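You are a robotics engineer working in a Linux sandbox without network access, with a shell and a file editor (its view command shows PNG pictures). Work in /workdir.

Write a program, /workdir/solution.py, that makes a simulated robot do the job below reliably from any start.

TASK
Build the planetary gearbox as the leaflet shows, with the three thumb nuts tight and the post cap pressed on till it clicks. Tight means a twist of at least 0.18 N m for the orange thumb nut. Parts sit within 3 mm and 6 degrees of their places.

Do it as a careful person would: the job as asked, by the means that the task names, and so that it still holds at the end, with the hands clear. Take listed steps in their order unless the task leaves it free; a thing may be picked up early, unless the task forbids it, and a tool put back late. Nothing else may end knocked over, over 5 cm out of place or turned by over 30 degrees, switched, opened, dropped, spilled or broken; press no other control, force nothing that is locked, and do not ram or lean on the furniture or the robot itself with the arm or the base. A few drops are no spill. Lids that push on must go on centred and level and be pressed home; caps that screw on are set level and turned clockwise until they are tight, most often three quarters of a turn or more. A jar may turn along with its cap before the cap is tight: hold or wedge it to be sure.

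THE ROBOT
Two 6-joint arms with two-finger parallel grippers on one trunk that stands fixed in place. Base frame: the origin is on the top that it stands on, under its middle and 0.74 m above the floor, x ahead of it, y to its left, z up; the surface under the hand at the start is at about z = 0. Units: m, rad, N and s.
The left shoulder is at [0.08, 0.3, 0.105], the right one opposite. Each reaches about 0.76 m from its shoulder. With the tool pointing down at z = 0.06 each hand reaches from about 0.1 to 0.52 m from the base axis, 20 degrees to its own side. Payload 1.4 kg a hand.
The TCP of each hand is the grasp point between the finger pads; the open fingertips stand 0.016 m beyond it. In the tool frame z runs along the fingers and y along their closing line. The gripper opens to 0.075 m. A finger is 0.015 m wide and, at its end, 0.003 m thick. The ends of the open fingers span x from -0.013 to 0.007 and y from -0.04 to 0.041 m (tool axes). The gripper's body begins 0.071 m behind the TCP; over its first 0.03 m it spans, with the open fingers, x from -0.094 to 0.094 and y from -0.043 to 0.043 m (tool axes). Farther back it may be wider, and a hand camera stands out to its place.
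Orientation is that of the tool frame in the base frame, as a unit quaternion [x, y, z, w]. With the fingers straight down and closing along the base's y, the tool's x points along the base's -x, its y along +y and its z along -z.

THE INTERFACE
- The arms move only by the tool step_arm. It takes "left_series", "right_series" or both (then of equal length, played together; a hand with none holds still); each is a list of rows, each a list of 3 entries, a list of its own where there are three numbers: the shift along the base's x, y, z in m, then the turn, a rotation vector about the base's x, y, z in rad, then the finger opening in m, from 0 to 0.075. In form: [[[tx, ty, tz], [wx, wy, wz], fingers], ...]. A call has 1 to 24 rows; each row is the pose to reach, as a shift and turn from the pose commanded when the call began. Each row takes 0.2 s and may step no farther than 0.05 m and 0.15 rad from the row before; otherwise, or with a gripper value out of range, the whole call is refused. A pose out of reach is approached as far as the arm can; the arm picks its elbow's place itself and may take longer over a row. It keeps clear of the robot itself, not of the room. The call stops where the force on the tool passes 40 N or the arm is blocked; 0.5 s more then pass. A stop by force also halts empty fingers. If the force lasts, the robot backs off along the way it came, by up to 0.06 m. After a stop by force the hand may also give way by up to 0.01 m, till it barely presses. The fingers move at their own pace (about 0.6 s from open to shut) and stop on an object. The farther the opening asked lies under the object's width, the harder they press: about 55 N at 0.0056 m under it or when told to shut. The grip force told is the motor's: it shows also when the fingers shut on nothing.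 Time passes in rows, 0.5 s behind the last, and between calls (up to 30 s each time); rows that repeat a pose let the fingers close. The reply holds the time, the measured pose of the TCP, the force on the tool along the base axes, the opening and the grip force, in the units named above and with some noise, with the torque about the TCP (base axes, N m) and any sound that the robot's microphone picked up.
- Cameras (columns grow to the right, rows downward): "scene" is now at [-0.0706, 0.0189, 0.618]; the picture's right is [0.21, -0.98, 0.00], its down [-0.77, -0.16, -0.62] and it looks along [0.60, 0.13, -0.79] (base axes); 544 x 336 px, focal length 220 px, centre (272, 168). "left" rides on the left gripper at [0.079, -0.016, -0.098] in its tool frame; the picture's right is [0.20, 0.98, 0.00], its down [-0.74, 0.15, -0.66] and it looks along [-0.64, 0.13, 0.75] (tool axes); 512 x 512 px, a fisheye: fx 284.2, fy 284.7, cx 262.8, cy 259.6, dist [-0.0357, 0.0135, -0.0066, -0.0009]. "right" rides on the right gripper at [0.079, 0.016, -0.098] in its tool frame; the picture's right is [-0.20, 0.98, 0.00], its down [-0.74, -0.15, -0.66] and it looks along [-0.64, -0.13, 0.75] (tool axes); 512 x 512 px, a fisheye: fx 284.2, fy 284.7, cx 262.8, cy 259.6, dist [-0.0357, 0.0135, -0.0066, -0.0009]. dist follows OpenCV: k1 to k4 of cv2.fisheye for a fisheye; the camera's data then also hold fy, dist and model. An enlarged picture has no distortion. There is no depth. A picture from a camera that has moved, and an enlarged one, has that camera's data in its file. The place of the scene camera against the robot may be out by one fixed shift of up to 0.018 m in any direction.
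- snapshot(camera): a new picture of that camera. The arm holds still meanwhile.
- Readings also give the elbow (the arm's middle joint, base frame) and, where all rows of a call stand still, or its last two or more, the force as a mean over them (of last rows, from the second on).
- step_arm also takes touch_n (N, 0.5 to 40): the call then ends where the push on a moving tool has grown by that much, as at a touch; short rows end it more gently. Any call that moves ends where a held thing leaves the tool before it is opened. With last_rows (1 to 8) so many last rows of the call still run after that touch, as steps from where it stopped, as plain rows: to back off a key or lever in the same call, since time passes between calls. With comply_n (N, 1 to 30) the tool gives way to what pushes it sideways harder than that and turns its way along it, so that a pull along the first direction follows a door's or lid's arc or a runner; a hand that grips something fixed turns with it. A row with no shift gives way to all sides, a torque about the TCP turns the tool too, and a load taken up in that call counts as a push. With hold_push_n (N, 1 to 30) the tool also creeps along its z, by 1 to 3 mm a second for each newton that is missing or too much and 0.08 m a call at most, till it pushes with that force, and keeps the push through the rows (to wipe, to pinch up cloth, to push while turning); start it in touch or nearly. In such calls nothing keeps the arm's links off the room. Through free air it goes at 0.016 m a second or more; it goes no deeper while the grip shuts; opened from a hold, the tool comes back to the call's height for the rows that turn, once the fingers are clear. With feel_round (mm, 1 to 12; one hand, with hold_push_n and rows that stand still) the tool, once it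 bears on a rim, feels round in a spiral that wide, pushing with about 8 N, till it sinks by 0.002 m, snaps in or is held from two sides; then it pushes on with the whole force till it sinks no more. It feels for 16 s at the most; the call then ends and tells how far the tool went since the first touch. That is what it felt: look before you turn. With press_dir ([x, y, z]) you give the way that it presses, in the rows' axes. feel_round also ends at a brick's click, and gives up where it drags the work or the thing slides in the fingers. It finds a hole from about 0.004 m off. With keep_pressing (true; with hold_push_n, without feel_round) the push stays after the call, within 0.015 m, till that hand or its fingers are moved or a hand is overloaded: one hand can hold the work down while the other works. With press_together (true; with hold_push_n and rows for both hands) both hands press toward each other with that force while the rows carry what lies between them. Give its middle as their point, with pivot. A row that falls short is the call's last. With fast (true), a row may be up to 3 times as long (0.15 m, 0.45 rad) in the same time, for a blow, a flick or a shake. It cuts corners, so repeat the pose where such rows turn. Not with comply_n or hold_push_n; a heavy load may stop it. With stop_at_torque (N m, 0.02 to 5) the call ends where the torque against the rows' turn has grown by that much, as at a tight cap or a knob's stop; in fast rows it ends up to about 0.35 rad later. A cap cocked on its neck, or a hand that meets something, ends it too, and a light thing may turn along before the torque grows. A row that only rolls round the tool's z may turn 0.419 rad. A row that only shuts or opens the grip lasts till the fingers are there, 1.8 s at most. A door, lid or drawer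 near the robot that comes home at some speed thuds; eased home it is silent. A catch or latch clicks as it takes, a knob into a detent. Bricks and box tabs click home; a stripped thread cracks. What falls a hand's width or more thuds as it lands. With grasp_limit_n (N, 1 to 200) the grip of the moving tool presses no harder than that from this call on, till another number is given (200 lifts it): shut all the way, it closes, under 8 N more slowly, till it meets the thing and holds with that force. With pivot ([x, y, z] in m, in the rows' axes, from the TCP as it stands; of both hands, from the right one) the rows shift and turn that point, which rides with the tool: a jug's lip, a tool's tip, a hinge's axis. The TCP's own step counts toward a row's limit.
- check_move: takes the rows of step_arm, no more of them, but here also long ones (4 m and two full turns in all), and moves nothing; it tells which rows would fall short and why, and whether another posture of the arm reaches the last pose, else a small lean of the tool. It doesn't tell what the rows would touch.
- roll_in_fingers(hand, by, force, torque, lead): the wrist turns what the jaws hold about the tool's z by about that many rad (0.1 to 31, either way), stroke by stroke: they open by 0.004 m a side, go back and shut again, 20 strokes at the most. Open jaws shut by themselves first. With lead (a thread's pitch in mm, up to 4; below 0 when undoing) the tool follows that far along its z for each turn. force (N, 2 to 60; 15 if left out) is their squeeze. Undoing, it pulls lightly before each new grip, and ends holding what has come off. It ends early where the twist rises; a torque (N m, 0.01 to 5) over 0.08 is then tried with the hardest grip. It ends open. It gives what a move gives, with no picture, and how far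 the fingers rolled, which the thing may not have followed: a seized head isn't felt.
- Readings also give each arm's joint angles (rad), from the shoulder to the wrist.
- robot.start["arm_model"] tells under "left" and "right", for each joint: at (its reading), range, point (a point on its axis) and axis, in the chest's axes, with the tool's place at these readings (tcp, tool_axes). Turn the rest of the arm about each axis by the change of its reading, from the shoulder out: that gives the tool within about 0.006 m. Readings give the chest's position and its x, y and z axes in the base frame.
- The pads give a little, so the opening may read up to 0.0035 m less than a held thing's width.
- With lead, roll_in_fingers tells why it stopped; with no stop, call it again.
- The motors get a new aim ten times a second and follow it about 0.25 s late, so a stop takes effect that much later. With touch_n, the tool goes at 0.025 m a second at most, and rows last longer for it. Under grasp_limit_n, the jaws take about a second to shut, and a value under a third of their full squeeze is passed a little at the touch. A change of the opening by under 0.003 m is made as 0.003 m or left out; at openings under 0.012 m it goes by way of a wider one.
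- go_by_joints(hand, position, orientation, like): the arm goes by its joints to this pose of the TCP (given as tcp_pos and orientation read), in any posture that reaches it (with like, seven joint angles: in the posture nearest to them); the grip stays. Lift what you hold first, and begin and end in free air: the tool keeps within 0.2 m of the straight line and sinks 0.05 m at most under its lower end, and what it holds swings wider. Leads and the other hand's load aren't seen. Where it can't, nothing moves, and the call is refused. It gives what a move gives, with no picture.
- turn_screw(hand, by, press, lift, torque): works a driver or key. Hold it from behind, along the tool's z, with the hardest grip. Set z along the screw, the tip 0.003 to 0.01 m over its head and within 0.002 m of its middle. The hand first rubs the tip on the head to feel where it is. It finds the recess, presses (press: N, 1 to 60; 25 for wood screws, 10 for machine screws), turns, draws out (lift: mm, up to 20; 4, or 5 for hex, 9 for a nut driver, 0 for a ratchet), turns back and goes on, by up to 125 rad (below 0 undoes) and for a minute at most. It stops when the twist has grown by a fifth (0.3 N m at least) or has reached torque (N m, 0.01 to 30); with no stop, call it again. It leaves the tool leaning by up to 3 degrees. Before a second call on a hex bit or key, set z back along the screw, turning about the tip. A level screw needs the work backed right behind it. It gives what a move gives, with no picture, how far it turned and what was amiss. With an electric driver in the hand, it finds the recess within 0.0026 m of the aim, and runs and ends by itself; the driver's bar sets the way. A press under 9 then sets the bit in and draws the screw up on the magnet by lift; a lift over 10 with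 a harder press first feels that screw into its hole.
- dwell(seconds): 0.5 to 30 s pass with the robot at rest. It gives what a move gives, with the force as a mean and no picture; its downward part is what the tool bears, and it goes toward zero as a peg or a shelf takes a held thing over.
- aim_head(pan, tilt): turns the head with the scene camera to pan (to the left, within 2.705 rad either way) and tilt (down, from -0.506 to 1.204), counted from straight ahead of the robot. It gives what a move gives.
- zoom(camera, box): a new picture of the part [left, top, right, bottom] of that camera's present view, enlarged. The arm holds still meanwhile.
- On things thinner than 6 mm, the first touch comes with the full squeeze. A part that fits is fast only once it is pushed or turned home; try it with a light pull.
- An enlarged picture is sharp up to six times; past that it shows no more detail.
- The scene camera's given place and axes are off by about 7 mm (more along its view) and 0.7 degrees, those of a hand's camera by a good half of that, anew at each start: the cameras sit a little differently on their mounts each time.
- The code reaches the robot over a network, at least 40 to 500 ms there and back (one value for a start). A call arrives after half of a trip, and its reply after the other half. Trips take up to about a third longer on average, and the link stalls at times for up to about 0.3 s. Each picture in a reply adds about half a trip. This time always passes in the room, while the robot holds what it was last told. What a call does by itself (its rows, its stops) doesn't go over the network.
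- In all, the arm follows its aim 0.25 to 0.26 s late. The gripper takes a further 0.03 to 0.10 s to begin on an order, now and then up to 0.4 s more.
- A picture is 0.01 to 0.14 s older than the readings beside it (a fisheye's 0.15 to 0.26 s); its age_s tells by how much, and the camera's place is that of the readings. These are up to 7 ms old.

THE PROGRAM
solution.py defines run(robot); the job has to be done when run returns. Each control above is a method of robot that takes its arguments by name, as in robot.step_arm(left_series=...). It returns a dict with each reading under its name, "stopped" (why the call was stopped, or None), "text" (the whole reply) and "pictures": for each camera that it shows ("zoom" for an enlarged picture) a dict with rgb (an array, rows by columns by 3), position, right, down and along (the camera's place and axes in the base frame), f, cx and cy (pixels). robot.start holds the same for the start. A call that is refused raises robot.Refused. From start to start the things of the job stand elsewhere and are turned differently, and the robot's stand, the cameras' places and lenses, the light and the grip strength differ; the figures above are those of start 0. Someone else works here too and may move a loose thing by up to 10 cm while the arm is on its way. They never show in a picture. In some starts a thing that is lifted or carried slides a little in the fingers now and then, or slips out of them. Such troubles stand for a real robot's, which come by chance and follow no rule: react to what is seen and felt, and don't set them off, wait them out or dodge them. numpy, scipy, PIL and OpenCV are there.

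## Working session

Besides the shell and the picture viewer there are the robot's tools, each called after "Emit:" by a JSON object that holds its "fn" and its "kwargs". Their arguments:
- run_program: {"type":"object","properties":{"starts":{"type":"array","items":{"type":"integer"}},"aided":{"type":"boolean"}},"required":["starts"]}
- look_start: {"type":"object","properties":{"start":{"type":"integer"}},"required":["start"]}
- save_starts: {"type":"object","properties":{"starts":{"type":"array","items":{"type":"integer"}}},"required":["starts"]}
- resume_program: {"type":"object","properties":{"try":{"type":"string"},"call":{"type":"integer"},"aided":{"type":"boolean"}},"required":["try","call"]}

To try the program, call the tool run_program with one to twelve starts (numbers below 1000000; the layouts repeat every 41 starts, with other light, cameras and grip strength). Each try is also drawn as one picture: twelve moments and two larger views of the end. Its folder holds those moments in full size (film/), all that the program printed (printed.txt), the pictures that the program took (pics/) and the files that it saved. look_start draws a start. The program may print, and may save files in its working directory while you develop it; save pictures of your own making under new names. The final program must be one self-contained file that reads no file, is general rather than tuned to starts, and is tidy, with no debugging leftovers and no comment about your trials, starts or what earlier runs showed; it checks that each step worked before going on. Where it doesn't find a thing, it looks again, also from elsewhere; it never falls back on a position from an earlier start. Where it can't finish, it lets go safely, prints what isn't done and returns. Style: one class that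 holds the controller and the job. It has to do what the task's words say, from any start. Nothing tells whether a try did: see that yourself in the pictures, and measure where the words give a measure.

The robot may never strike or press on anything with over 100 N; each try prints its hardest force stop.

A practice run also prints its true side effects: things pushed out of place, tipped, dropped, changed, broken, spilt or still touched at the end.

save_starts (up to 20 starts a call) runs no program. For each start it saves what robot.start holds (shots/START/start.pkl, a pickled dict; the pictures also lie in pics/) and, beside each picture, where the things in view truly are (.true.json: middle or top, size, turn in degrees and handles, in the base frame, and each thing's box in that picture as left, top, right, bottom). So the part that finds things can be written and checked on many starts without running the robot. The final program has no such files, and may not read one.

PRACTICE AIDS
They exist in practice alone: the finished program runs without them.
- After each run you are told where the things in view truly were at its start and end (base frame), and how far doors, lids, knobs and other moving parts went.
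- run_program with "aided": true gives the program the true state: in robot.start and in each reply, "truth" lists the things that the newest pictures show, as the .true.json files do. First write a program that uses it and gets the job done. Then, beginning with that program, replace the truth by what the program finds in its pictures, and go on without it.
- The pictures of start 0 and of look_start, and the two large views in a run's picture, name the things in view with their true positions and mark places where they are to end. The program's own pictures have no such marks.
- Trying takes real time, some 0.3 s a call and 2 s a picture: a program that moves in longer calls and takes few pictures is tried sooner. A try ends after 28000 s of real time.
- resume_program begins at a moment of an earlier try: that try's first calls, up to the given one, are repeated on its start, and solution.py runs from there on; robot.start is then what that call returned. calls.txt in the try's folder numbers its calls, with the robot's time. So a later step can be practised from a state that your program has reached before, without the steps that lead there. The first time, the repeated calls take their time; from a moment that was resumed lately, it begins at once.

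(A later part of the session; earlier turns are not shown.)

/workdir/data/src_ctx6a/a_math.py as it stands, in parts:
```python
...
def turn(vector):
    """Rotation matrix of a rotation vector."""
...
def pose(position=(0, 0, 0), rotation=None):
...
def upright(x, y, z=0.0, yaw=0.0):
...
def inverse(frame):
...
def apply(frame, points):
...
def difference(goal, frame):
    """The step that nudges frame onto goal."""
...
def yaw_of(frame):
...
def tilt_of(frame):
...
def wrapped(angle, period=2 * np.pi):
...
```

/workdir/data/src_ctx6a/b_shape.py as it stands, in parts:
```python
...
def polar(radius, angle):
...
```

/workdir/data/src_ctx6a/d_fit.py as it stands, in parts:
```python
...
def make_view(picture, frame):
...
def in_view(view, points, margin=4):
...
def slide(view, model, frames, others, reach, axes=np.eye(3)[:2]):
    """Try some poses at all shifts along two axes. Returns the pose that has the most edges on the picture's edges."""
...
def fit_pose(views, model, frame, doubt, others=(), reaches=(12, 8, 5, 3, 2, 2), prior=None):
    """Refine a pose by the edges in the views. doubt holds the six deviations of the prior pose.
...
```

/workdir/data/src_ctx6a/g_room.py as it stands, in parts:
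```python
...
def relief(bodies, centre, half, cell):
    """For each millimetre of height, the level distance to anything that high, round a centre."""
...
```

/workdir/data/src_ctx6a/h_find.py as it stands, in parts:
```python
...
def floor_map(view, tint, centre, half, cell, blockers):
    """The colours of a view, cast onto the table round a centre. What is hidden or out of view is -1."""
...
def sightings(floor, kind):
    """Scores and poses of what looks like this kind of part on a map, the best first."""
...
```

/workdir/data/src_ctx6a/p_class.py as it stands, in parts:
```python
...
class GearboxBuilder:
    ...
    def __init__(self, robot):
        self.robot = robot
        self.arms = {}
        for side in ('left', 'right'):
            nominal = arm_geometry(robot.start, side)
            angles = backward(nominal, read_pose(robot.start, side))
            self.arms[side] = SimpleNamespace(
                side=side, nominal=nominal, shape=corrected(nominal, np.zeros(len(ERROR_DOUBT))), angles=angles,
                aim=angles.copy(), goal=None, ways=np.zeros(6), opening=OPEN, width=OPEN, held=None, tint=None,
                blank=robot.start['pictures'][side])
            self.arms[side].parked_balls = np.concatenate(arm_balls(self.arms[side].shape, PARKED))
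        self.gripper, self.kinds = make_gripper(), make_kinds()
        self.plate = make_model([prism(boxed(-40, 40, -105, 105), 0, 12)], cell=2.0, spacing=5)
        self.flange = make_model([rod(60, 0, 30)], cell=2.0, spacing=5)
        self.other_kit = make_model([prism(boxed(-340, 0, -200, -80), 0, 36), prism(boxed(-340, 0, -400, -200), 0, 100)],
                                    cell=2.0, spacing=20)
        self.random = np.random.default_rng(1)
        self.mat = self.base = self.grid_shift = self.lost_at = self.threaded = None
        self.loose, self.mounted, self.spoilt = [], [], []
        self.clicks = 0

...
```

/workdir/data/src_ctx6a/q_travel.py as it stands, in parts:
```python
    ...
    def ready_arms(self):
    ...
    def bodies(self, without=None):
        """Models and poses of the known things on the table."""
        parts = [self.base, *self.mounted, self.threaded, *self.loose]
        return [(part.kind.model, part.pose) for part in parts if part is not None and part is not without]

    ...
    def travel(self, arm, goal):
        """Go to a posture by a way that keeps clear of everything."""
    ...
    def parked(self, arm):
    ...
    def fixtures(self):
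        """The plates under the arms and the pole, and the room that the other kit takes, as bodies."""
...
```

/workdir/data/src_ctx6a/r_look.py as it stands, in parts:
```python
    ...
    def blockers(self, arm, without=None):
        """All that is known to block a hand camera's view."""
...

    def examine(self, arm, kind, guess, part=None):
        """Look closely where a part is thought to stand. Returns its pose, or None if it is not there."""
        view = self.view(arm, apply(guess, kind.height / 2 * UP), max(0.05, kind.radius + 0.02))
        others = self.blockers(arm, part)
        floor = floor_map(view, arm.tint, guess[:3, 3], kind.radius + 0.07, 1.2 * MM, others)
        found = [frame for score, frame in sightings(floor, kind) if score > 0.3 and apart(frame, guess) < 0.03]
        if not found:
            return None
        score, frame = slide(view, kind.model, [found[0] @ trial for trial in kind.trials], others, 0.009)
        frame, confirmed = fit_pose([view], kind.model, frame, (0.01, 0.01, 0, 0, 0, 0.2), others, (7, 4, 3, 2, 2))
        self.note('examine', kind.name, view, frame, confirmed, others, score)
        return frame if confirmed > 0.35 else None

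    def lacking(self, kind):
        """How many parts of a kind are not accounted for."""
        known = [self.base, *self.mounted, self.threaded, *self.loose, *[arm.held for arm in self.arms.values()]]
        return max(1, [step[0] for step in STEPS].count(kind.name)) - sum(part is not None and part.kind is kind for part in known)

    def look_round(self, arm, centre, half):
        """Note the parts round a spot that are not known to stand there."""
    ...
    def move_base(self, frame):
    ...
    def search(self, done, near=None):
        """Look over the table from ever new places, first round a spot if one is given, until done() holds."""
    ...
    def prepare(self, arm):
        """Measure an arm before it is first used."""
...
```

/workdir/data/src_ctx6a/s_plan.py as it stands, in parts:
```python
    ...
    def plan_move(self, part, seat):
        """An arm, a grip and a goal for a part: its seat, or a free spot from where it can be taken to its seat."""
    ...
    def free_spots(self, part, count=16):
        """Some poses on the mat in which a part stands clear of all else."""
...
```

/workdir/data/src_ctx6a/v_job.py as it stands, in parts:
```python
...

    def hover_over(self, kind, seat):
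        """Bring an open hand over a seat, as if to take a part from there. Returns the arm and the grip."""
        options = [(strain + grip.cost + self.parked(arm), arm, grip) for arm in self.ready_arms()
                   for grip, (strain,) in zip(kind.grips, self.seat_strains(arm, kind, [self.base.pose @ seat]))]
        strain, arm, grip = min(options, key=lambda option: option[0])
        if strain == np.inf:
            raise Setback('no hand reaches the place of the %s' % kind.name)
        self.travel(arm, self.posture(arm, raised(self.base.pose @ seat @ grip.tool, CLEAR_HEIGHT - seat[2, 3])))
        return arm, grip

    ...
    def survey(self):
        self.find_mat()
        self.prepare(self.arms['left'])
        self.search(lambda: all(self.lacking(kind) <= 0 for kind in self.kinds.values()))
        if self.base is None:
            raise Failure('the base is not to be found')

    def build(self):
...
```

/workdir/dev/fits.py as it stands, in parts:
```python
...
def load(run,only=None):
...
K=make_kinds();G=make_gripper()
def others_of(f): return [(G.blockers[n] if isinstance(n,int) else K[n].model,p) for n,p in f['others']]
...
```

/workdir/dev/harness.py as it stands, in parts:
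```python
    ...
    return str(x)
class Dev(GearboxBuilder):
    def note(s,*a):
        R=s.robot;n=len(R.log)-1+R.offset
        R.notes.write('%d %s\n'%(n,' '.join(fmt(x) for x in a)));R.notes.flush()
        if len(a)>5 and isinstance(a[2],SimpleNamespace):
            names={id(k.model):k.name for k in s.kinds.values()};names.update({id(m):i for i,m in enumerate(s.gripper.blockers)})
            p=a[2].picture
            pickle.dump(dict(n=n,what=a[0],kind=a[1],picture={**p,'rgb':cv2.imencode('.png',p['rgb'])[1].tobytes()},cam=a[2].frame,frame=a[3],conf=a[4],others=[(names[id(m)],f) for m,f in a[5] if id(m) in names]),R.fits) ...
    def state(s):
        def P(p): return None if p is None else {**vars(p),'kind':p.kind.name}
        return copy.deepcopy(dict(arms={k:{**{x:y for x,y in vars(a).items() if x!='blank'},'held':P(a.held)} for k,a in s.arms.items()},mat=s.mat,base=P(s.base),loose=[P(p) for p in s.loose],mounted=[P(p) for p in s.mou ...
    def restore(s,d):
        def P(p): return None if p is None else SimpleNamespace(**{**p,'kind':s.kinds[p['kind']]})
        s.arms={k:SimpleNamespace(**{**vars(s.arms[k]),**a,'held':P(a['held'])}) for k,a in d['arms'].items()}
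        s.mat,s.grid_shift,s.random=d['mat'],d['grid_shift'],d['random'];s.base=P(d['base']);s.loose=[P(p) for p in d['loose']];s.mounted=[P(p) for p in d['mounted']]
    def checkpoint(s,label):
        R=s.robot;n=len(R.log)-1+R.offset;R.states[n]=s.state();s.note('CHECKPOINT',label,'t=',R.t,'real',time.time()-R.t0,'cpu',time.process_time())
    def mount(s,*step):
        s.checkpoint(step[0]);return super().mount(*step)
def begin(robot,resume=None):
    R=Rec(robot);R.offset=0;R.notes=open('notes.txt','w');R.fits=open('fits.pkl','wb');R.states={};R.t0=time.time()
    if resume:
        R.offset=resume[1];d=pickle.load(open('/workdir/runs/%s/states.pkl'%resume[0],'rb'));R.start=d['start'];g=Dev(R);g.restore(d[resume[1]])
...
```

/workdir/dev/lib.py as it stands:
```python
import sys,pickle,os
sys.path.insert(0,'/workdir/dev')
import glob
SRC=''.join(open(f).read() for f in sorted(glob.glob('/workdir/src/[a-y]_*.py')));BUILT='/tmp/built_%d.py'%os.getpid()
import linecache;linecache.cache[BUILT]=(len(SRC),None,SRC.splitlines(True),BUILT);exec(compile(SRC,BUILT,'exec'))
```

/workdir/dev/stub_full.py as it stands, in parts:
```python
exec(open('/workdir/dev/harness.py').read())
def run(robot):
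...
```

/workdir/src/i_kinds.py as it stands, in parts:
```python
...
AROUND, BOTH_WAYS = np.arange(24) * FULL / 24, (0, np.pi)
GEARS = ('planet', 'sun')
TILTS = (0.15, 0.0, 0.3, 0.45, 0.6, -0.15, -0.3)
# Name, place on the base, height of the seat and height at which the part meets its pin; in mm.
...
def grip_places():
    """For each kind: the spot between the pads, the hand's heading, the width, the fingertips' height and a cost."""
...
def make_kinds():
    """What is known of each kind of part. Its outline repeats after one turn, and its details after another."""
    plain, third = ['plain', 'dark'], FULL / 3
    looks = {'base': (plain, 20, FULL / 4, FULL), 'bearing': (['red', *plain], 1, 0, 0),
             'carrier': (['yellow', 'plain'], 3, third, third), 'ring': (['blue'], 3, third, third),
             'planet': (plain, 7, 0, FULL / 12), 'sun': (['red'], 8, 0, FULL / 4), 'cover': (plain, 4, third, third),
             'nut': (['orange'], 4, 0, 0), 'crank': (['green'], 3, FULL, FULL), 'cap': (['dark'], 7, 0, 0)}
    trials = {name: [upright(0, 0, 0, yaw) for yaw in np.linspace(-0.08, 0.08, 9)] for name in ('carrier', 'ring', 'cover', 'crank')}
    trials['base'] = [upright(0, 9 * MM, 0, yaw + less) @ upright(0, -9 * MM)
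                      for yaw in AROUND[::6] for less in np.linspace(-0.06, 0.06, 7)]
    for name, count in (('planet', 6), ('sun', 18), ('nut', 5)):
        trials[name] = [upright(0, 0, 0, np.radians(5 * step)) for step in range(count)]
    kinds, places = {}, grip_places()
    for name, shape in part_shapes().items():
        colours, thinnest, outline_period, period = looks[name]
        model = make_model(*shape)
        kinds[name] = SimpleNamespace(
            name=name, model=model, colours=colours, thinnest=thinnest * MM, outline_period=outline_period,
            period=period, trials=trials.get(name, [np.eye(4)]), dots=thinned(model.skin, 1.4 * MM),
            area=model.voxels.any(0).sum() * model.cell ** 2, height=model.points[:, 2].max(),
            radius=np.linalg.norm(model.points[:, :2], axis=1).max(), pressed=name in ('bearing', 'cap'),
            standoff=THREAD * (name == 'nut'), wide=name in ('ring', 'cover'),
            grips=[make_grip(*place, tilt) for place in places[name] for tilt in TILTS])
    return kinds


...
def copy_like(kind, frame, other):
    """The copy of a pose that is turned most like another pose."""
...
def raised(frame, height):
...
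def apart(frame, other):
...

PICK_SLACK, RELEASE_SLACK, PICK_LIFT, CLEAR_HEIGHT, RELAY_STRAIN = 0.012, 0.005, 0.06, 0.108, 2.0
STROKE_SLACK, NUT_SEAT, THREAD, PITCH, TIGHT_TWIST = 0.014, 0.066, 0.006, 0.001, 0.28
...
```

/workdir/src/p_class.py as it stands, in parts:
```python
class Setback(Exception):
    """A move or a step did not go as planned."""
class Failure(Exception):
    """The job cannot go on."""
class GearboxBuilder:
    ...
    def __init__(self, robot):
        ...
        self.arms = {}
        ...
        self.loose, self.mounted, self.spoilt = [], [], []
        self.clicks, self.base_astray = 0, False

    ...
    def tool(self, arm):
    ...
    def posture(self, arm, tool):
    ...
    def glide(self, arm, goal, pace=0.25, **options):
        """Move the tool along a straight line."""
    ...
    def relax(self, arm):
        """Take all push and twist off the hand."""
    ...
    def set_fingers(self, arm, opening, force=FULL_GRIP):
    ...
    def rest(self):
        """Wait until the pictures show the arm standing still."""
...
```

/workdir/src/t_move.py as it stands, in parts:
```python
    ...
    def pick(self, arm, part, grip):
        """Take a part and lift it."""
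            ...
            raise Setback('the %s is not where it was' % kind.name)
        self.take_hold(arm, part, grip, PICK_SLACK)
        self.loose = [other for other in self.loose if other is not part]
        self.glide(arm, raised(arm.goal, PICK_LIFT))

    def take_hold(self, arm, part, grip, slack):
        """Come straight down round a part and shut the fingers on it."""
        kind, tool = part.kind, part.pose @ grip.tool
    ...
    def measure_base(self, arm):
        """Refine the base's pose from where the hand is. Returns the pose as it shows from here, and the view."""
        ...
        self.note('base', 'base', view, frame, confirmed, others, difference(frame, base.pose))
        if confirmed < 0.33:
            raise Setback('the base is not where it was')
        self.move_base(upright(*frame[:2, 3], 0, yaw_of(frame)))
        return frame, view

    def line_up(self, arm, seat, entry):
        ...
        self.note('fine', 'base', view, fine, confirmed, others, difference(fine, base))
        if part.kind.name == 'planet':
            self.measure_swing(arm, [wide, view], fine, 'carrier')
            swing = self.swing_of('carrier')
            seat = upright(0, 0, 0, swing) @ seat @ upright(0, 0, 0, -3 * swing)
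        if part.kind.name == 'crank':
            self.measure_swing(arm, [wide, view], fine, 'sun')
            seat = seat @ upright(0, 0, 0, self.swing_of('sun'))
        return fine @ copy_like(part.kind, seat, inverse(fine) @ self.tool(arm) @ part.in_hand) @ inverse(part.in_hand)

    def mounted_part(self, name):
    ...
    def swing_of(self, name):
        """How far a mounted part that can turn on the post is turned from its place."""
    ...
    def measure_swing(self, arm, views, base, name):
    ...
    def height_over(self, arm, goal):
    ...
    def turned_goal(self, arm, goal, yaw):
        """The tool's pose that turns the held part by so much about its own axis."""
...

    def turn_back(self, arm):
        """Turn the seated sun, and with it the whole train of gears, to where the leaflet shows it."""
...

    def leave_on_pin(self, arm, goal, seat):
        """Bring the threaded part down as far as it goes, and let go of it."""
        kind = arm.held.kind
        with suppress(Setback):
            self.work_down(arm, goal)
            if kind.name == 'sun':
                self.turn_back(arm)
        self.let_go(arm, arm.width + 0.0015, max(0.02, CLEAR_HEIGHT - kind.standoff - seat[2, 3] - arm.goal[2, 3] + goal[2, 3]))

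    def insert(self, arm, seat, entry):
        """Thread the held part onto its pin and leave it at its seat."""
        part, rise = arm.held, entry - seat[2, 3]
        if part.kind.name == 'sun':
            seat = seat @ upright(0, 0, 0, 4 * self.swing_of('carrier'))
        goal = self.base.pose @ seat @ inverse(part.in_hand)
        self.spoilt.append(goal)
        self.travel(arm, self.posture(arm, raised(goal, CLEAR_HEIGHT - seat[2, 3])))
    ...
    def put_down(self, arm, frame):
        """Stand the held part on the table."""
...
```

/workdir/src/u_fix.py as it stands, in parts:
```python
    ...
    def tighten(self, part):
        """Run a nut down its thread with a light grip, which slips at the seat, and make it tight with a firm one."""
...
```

```bash
cd /workdir; cp -r src data/src_ctx7a
python - <<'E'
import re
def sub(path, old, new):
    s=open(path).read(); assert s.count(old)==1,(path,old,s.count(old)); open(path,'w').write(s.replace(old,new))
def cut(path, first, nxt, new):
    s=open(path).read(); a=s.index('    def '+first+'('); b=s.index('    def '+nxt+'(') if nxt else len(s); open(path,'w').write(s[:a]+new+s[b:])
T='src/t_move.py';V='src/v_job.py';R='src/r_look.py'
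sub(T,"""        if part.kind.name == 'planet':
            self.measure_swing(arm, [wide, view], fine, 'carrier')
            swing = self.swing_of('carrier')
            seat = upright(0, 0, 0, swing) @ seat @ upright(0, 0, 0, -3 * swing)
        if part.kind.name == 'crank':
            self.measure_swing(arm, [wide, view], fine, 'sun')
            seat = seat @ upright(0, 0, 0, self.swing_of('sun'))
        return fine @ copy_like(part.kind, seat, inverse(fine) @ self.tool(arm) @ part.in_hand) @ inverse(part.in_hand)
""","""        if part.kind.name in ('planet', 'crank'):
            self.measure_swing(arm, [wide, view], fine, 'carrier' if part.kind.name == 'planet' else 'sun')
        seat = copy_like(part.kind, self.present_seat(part.kind, seat), inverse(fine) @ self.tool(arm) @ part.in_hand)
        return fine @ seat @ inverse(part.in_hand)

    def present_seat(self, kind, seat):
        \"\"\"Where a seat is by now: those of the gears go with the carrier, and the crank's with the sun.\"\"\"
        if kind.name == 'planet':
            swing = self.swing_of('carrier')
            return upright(0, 0, 0, swing) @ seat @ upright(0, 0, 0, -3 * swing)
        if kind.name == 'sun':
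            return seat @ upright(0, 0, 0, 4 * self.swing_of('carrier'))
        return seat @ upright(0, 0, 0, self.swing_of('sun')) if kind.name == 'crank' else seat
""")
sub(T,"""        if part.kind.name == 'sun':
            seat = seat @ upright(0, 0, 0, 4 * self.swing_of('carrier'))
        goal = self.base.pose @ seat @ inverse(part.in_hand)
""","""        goal = self.base.pose @ self.present_seat(part.kind, seat) @ inverse(part.in_hand)
""")
cut(T,'turn_back','leave_on_pin','''    def turn_back(self, arm, goal):
        """Turn the seated sun or crank, and with it the whole train of gears, to where the leaflet shows it."""
        yaw = wrapped(yaw_of(inverse(self.base.pose) @ self.tool(arm) @ arm.held.in_hand), arm.held.kind.period)
        self.note('turn back', yaw)
        if abs(yaw) > 0.03 and self.height_over(arm, goal) < 4 * MM:
            self.relax(arm)
            self.glide(arm, self.turned_goal(arm, raised(arm.goal, 1.5 * MM), -yaw), 0.3)

''')
sub(T,"""            if kind.name == 'sun':
                self.turn_back(arm)
""","""            if kind.name in DRIVERS:
                self.turn_back(arm, goal)
""")
sub('src/i_kinds.py',"GEARS = ('planet', 'sun')","GEARS, DRIVERS = ('planet', 'sun'), ('sun', 'crank')")
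sub(T,"""        if confirmed < 0.33:
            raise Setback('the base is not where it was')""","""        if confirmed < 0.33:
            self.lost_at, self.base = base.pose[:3, 3], None
            raise Setback('the base is not where it was')""")
sub(T,"""        self.loose = [other for other in self.loose if other is not part]
        self.glide(arm, raised(arm.goal, PICK_LIFT))""","""        self.loose, self.lost_at = [other for other in self.loose if other is not part], None
        self.glide(arm, raised(arm.goal, PICK_LIFT))""")
sub('src/q_travel.py',"""        parts = [self.base, *self.mounted, self.threaded, *self.loose]
""","""        parts = self.loose + ([] if self.base is None else [self.base, *self.mounted, self.threaded])
""")
sub('src/p_class.py',"self.clicks, self.base_astray = 0, False","self.clicks = 0")
cut(V,'hover_over','survey','''    def hover_over(self, kind, frame):
        """Bring an open hand over a place on the base, as if to take a part from there. Returns the arm and the grip."""
        land = relief(self.bodies(self.threaded) + [(kind.model, frame)], frame[:3, 3], 0.2, MM)
        lift = max(CLEAR_HEIGHT - frame[2, 3], 0.02)
        options = [(self.strain(arm, frame @ grip.tool, grip.width + REGRIP_SLACK, land, lift, MM) + grip.cost
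                    + self.parked(arm), arm, grip) for arm in self.ready_arms() for grip in kind.grips]
        strain, arm, grip = min(options, key=lambda option: option[0])
        if strain == np.inf:
            raise Setback('no hand reaches the place of the %s' % kind.name)
        self.spoilt.append(frame @ grip.tool)
        self.travel(arm, self.posture(arm, raised(frame @ grip.tool, lift)))
        return arm, grip

    def look_at_pin(self, arm, kind, seat, entry):
        """The likeliest pose on the base of a part that is on its pin, and how well the picture confirms it."""
        self.set_fingers(arm, OPEN)
        self.rest()
        base, wide = self.measure_base(arm)
        best = (None, 0.0)
        for heights in (np.unique([0, kind.standoff]), np.arange(0, entry - seat[2, 3], 0.007)):
            view = self.view(arm, apply(base @ seat, (kind.height / 2 + np.mean(heights)) * UP),
                             max(0.04, kind.radius + 0.015) + np.ptp(heights) / 3)
            if kind.name == 'planet':
                self.measure_swing(arm, [wide, view], base, 'carrier')
            others = self.blockers(arm, self.threaded)
            for height, lean in product(heights, kind.leans):
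                trials = [base @ raised(self.present_seat(kind, seat), height) @ trial @ lean for trial in kind.trials]
                _, frame = slide(view, kind.model, trials, others, 0.004, np.array([UP, 0.2 * view.frame[:3, 0]]))
                fit = fit_pose([view], kind.model, frame, (0.0005, 0.0005, 0.004, 0.02, 0.02, 0.1), others, (8, 5, 3, 2, 2))
                best = max(best, fit, key=lambda option: option[1])
            self.note('on pin', kind.name, view, *best, others, difference(best[0], base @ seat))
            if best[1] > 0.5:
                break
        return inverse(base) @ best[0], best[1]

    def find_on_pin(self, kind, seat, entry):
        """Look from above for a part on its pin, in doubt from several sides. Returns it, or None."""
        above = raised(self.base.pose @ seat, CLEAR_HEIGHT - seat[2, 3] + 0.02)
        looks = [self.look_at_pin(arm, kind, seat, entry) for arm in self.ready_arms()
                 if apart(self.tool(arm), above) < kind.radius + 0.02]
        while len(looks) < 2 + (self.lost_at is None) and not any(confirmed > 0.5 for _, confirmed in looks):
            looks.append(self.look_at_pin(self.hover_over(kind, self.base.pose @ seat)[0], kind, seat, entry))
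        frame, confirmed = max(looks, key=lambda look: look[1])
        if confirmed < (0.36 if self.lost_at is None else 0.48):
            return None
        return SimpleNamespace(kind=kind, pose=self.base.pose @ frame, seat=frame, in_hand=None)

    def insist(self, kind, done):
        """Search until done() holds, twice over if need be."""
        if not (self.search(done, self.lost_at) or self.search(done)):
            raise Failure('the %s is not to be found' % kind.name)

    def fetch(self, kind, seat):
        """Pick up a part so that it can go to its seat. Returns the arm and the part's pose on the base."""
        for _ in range(4):
            self.insist(kind, lambda: any(part.kind is kind for part in self.loose))
            part = min((part for part in self.loose if part.kind is kind), key=lambda part: apart(part.pose, self.base.pose))
            arm, grip, goal = self.plan_move(part, self.base.pose @ seat)
            if arm.tint is None:
                self.prepare(arm)
                continue
            self.pick(arm, part, grip)
            if goal[2, 3] > MM:
                return arm, inverse(self.base.pose) @ goal
            self.put_down(arm, goal)
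        raise Setback('the %s could not be taken in a good grip' % kind.name)

    def press_home(self, part, seat):
        """Take hold of a part that is on its pin, and bring it down and round to its place."""
        seat = copy_like(part.kind, self.present_seat(part.kind, seat), part.seat)
        part.seat = upright(*part.seat[:3, 3], yaw_of(part.seat))
        self.move_base(self.base.pose)
        arm, grip = self.hover_over(part.kind, part.pose)
        self.take_hold(arm, part, grip, REGRIP_SLACK)
        self.threaded = None
        self.leave_on_pin(arm, self.base.pose @ upright(*seat[:3, 3], yaw_of(part.seat)) @ inverse(part.in_hand), seat)

    def back_off(self):
        """After a setback: draw the working hand up, find the base if it is gone, and stand what is held on the table."""
        working = [arm for arm in self.ready_arms() if not self.parked(arm)]
        for arm in working:
            if arm.held is None and arm.opening == 0:
                self.set_fingers(arm, min(arm.width + RELEASE_SLACK, OPEN))
            near = self.base is None or apart(self.tool(arm), self.base.pose) < 0.18
            with suppress(Setback):
                self.glide(arm, raised(self.tool(arm), max(0.01, (0.135 if near else 0.07) - self.tool(arm)[2, 3])))
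        self.insist(self.kinds['base'], lambda: self.base is not None)
        for arm in working:
            if arm.held is not None:
                spots = [spot for spot in self.free_spots(arm.held, 40) if self.strain(
                    arm, spot @ inverse(arm.held.in_hand), arm.width + 0.009,
                    relief(self.bodies() + self.fixtures(), spot[:3, 3], 0.2, MM), PICK_LIFT, 2 * MM) < 1.5]
                if not spots:
                    raise Setback('there is no place to put the %s down' % arm.held.kind.name)
                self.put_down(arm, spots[0])
            self.set_fingers(arm, OPEN)
            self.rest()
            self.look_round(arm, self.tool(arm)[:3, 3] * (1, 1, 0), 0.2)

    def mount(self, name, place, height, entry):
        """One step of the leaflet, until the part is seen at its seat and is fast where it has to be."""
        kind, seat, entry = self.kinds[name], upright(*np.multiply(place, MM), height * MM), entry * MM
        self.spoilt, self.clicks = [], 0
        upset = touched = tightened = False
        retouches = 0
        for _ in range(20):
            try:
                if upset:
                    self.back_off()
                    upset = False
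                if touched and (self.threaded is not None or self.lacking(kind) > 0):
                    self.threaded = self.find_on_pin(kind, seat, entry)
                    self.insist(kind, lambda: self.lacking(kind) <= 0)
                part = self.threaded
                if part is None:
                    arm, goal = self.fetch(kind, seat)
                    touched = True
                    self.insert(arm, goal, entry)
                    continue
                rise = part.seat[2, 3] - seat[2, 3] - SHOULDER * np.sin(tilt_of(part.seat)) - 2 * MM
                askew = name in DRIVERS and abs(wrapped(yaw_of(part.seat), kind.period)) > 0.065
                if rise > kind.standoff or (retouches < 2 and (askew or (name == 'cap' and not self.clicks))):
                    retouches += 1
                    self.press_home(part, seat)
                elif name == 'nut' and (rise > 0 or not tightened):
                    self.tighten(part)
                    tightened = True
                else:
                    self.mounted.append(part)
                    self.base.kind.colours = self.base.kind.colours + kind.colours
                    self.threaded = self.lost_at = None
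                    return
            except Setback as setback:
                print(setback)
                self.note('SETBACK', setback)
                upset = True
        raise Failure('the %s could not be mounted' % name)

''')
sub(V,"""        if self.base is None:
            raise Failure('the base is not to be found')
""","""        self.insist(self.kinds['base'], lambda: self.base is not None)
""")
sub(V,"""            with suppress(Setback):
                self.back_off()
""","""            with suppress(Setback, Failure):
                self.back_off()
""")
I='src/i_kinds.py'
sub(I,"PICK_SLACK, RELEASE_SLACK, PICK_LIFT, CLEAR_HEIGHT, RELAY_STRAIN = 0.012, 0.005, 0.06, 0.108, 2.0",
"PICK_SLACK, REGRIP_SLACK, RELEASE_SLACK = 0.012, 0.007, 0.005\nPICK_LIFT, CLEAR_HEIGHT, RELAY_STRAIN = 0.06, 0.108, 2.0")
sub(I,"    kinds, places = {}, grip_places()\n","""    leans = [upright(SHOULDER, 0) @ pose(rotation=turn((0, lean, 0))) @ upright(-SHOULDER, 0) for lean in (0, 0.1, 0.2, 0.3)]
    kinds, places = {}, grip_places()
""")
sub(I,"wide=name in ('ring', 'cover'),","wide=name in ('ring', 'cover'), leans=leans if name == 'crank' else leans[:1],")
sub(I,"TILTS = (","SHOULDER = 0.0117  # The crank may tip over the sun's shoulder until the cap holds it down.\nTILTS = (")
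cut(R,'examine','lacking','''    def examine(self, arm, kind, guess, part=None):
        """Look closely where a part is thought to stand. Returns its pose, or None if it is not there."""
        view = self.view(arm, apply(guess, kind.height / 2 * UP), max(0.05, kind.radius + 0.02))
        others = self.blockers(arm, part)
        floor = floor_map(view, arm.tint, guess[:3, 3], kind.radius + 0.07, 1.2 * MM, others)
        found = [frame for score, frame in sightings(floor, kind) if score > 0.3 and apart(frame, guess) < 0.03]
        fits = [(None, 0.0)]
        for start, needed in [(frame, 0.35) for frame in found[:1]] + [(guess, 0.45 if part else 0.52)]:
            score, frame = slide(view, kind.model, [start @ trial for trial in kind.trials], others, 0.009)
            frame, confirmed = fit_pose([view], kind.model, frame, (0.01, 0.01, 0, 0, 0, 0.2), others, (7, 4, 3, 2, 2))
            self.note('examine', kind.name, view, frame, confirmed, others, score, needed)
            fits.append((frame, confirmed * (confirmed > needed)))
            if confirmed > 0.55:
                break
        return max(fits, key=lambda fit: fit[1])[0]

''')
E
python - <<'E'
exec(open('/workdir/dev/lib.py').read());make_kinds();print('ok')
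E
```

```text
ok
```

```bash
cd /workdir; cat > /tmp/t3.py <<'E'
exec(open('/workdir/dev/fits.py').read().split("if __name__")[0])
import collections
res=collections.defaultdict(list);true=collections.defaultdict(list);rng=np.random.default_rng(0)
for run in ('031_start87','031_start85','031_start88','031_start83'):
    ns=[int(l.split()[0]) for l in open('/workdir/runs/%s/notes.txt'%run) if ' examine ' in l][:22]
    for f in load(run,set(ns)):
        if f['what']!='examine': continue
        true[f['kind']].append(f['conf'])
        view=make_view(f['picture'],f['cam']);others=others_of(f)
        for name in ('planet','bearing','cap','nut','sun'):
            kind=K[name]
            # on another kind of part, and on empty ground
            for tag,off in (('on',0),('off',K[f['kind']].radius+0.022)):
                if tag=='on' and name==f['kind']: continue
                g=upright(*f['frame'][:2,3]+polar(off,rng.uniform(0,6.3)))
                if not in_view(view,g[:3,3][None],40)[0]: continue
                _,fr=slide(view,kind.model,[g@t for t in kind.trials],others,0.009)
                fr,c=fit_pose([view],kind.model,fr,(0.01,0.01,0,0,0,0.2),others,(7,4,3,2,2));res[name,tag].append((round(float(c),2),f['kind']))
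for k,v in res.items(): print(k,len(v),sorted(v)[::-1][:5])
for k,v in true.items(): print(k,np.round(sorted(v),2))
E
time python /tmp/t3.py
```

```text
('planet', 'on') 58 [(0.53, 'sun'), (0.51, 'sun'), (0.47, 'sun'), (0.46, 'sun'), (0.25, 'nut')]
('planet', 'off') 61 [(0.57, 'carrier'), (0.28, 'ring'), (0.25, 'crank'), (0.23, 'planet'), (0.19, 'planet')]
('bearing', 'on') 72 [(0.38, 'planet'), (0.34, 'nut'), (0.33, 'sun'), (0.32, 'cover'), (0.3, 'cover')]
('bearing', 'off') 68 [(0.22, 'planet'), (0.21, 'sun'), (0.21, 'ring'), (0.2, 'ring'), (0.19, 'planet')]
('cap', 'on') 75 [(0.56, 'planet'), (0.49, 'bearing'), (0.48, 'bearing'), (0.45, 'planet'), (0.43, 'planet')]
('cap', 'off') 66 [(0.48, 'planet'), (0.36, 'nut'), (0.35, 'planet'), (0.33, 'planet'), (0.33, 'planet')]
('nut', 'on') 68 [(0.47, 'planet'), (0.45, 'sun'), (0.41, 'cover'), (0.41, 'bearing'), (0.39, 'cover')]
('nut', 'off') 66 [(0.55, 'planet'), (0.33, 'planet'), (0.32, 'base'), (0.3, 'ring'), (0.28, 'carrier')]
('sun', 'off') 64 [(0.23, 'planet'), (0.21, 'ring'), (0.19, 'base'), (0.18, 'base'), (0.17, 'planet')]
('sun', 'on') 76 [(0.53, 'planet'), (0.53, 'planet'), (0.49, 'planet'), (0.46, 'planet'), (0.44, 'planet')]
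sun [0.69 0.71 0.75 0.77]
base [0.62 0.76 0.77 0.78]
planet [0.1  0.11 0.11 0.13 0.18 0.24 0.49 0.49 0.53 0.54 0.55 0.58 0.59 0.59
 0.6  0.6  0.6  0.6  0.62 0.68 0.71 0.73]
bearing [0.72 0.72 0.73 0.73 0.74 0.74 0.76 0.81]
ring [0.6  0.65 0.65 0.65 0.67 0.68 0.72 0.74]
cap [0.15 0.57 0.59 0.68 0.71]
carrier [0.73 0.76 0.77 0.77 0.78 0.8  0.84 0.84 0.86]
crank [0.75 0.78 0.81 0.85]
nut [0.72 0.72 0.73 0.75 0.76 0.77 0.77 0.79 0.79 0.8  0.81 0.92]
cover [0.75 0.76 0.78 0.85]
real	0m55.769s
user	0m57.659s
sys	0m1.218s
```

```bash
cd /workdir; cat > dev/ed.py <<'E'
def sub(path, old, new):
    s=open(path).read(); assert s.count(old)==1,(path,old,s.count(old)); open(path,'w').write(s.replace(old,new))
def cut(path, first, nxt, new, ind='    '):
    s=open(path).read(); a=s.index(ind+'def '+first+'('); b=s.index(ind+'def '+nxt+'(') if nxt else len(s); open(path,'w').write(s[:a]+new+s[b:])
T='src/t_move.py';V='src/v_job.py';R='src/r_look.py';I='src/i_kinds.py';P='src/p_class.py';Q='src/q_travel.py';S='src/s_plan.py';U='src/u_fix.py';H='src/h_find.py'
E
python - <<'E'
exec(open('dev/ed.py').read())
sub(R,"+ [(guess, 0.45 if part else 0.52)]:","+ [(guess, 0.42)] * (part is not None):")
sub(T,"""        self.take_hold(arm, part, grip, PICK_SLACK)
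        self.loose, self.lost_at = [other for other in self.loose if other is not part], None
""","""        try:
            self.take_hold(arm, part, grip, PICK_SLACK)
        finally:
            self.forget(part)
        self.lost_at = None
""")
sub(R,"""            self.loose = [other for other in self.loose if other is not part]
        else:
            part.pose = copy_like(part.kind, frame, part.pose)
        return frame is not None
""","""            self.forget(part)
        else:
            part.pose = copy_like(part.kind, frame, part.pose)
        return frame is not None

    def forget(self, part):
        self.loose, self.lost_at = [other for other in self.loose if other is not part], part.pose[:3, 3]
""")
sub('dev/harness.py',"""    def mount(s,*step):
        s.checkpoint(step[0]);return super().mount(*step)""","""    def mount(s,*step):
        s.checkpoint(step[0]);s.nset=0;return super().mount(*step)
    def ask(s,name,**a):
        if time.time()-s.robot.t0>LIMIT[0]*60 or getattr(s,'nset',0)>LIMIT[1]: s.note('ABORT');raise RuntimeError('dev guard')
        return super().ask(name,**a)""")
sub('dev/harness.py',"""        R.notes.write(""","""        s.nset=getattr(s,'nset',0)+(a[0]=='SETBACK')
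        R.notes.write(""")
sub('dev/harness.py',"class Dev(","LIMIT=[80,6]\nclass Dev(")
sub('dev/harness.py',"if len(a)>5 and isinstance(a[2],SimpleNamespace):","if len(a)>5 and isinstance(a[2],SimpleNamespace) and a[3] is not None:")
E
cp dev/stub_full.py solution.py
```

```text
(no output)
```

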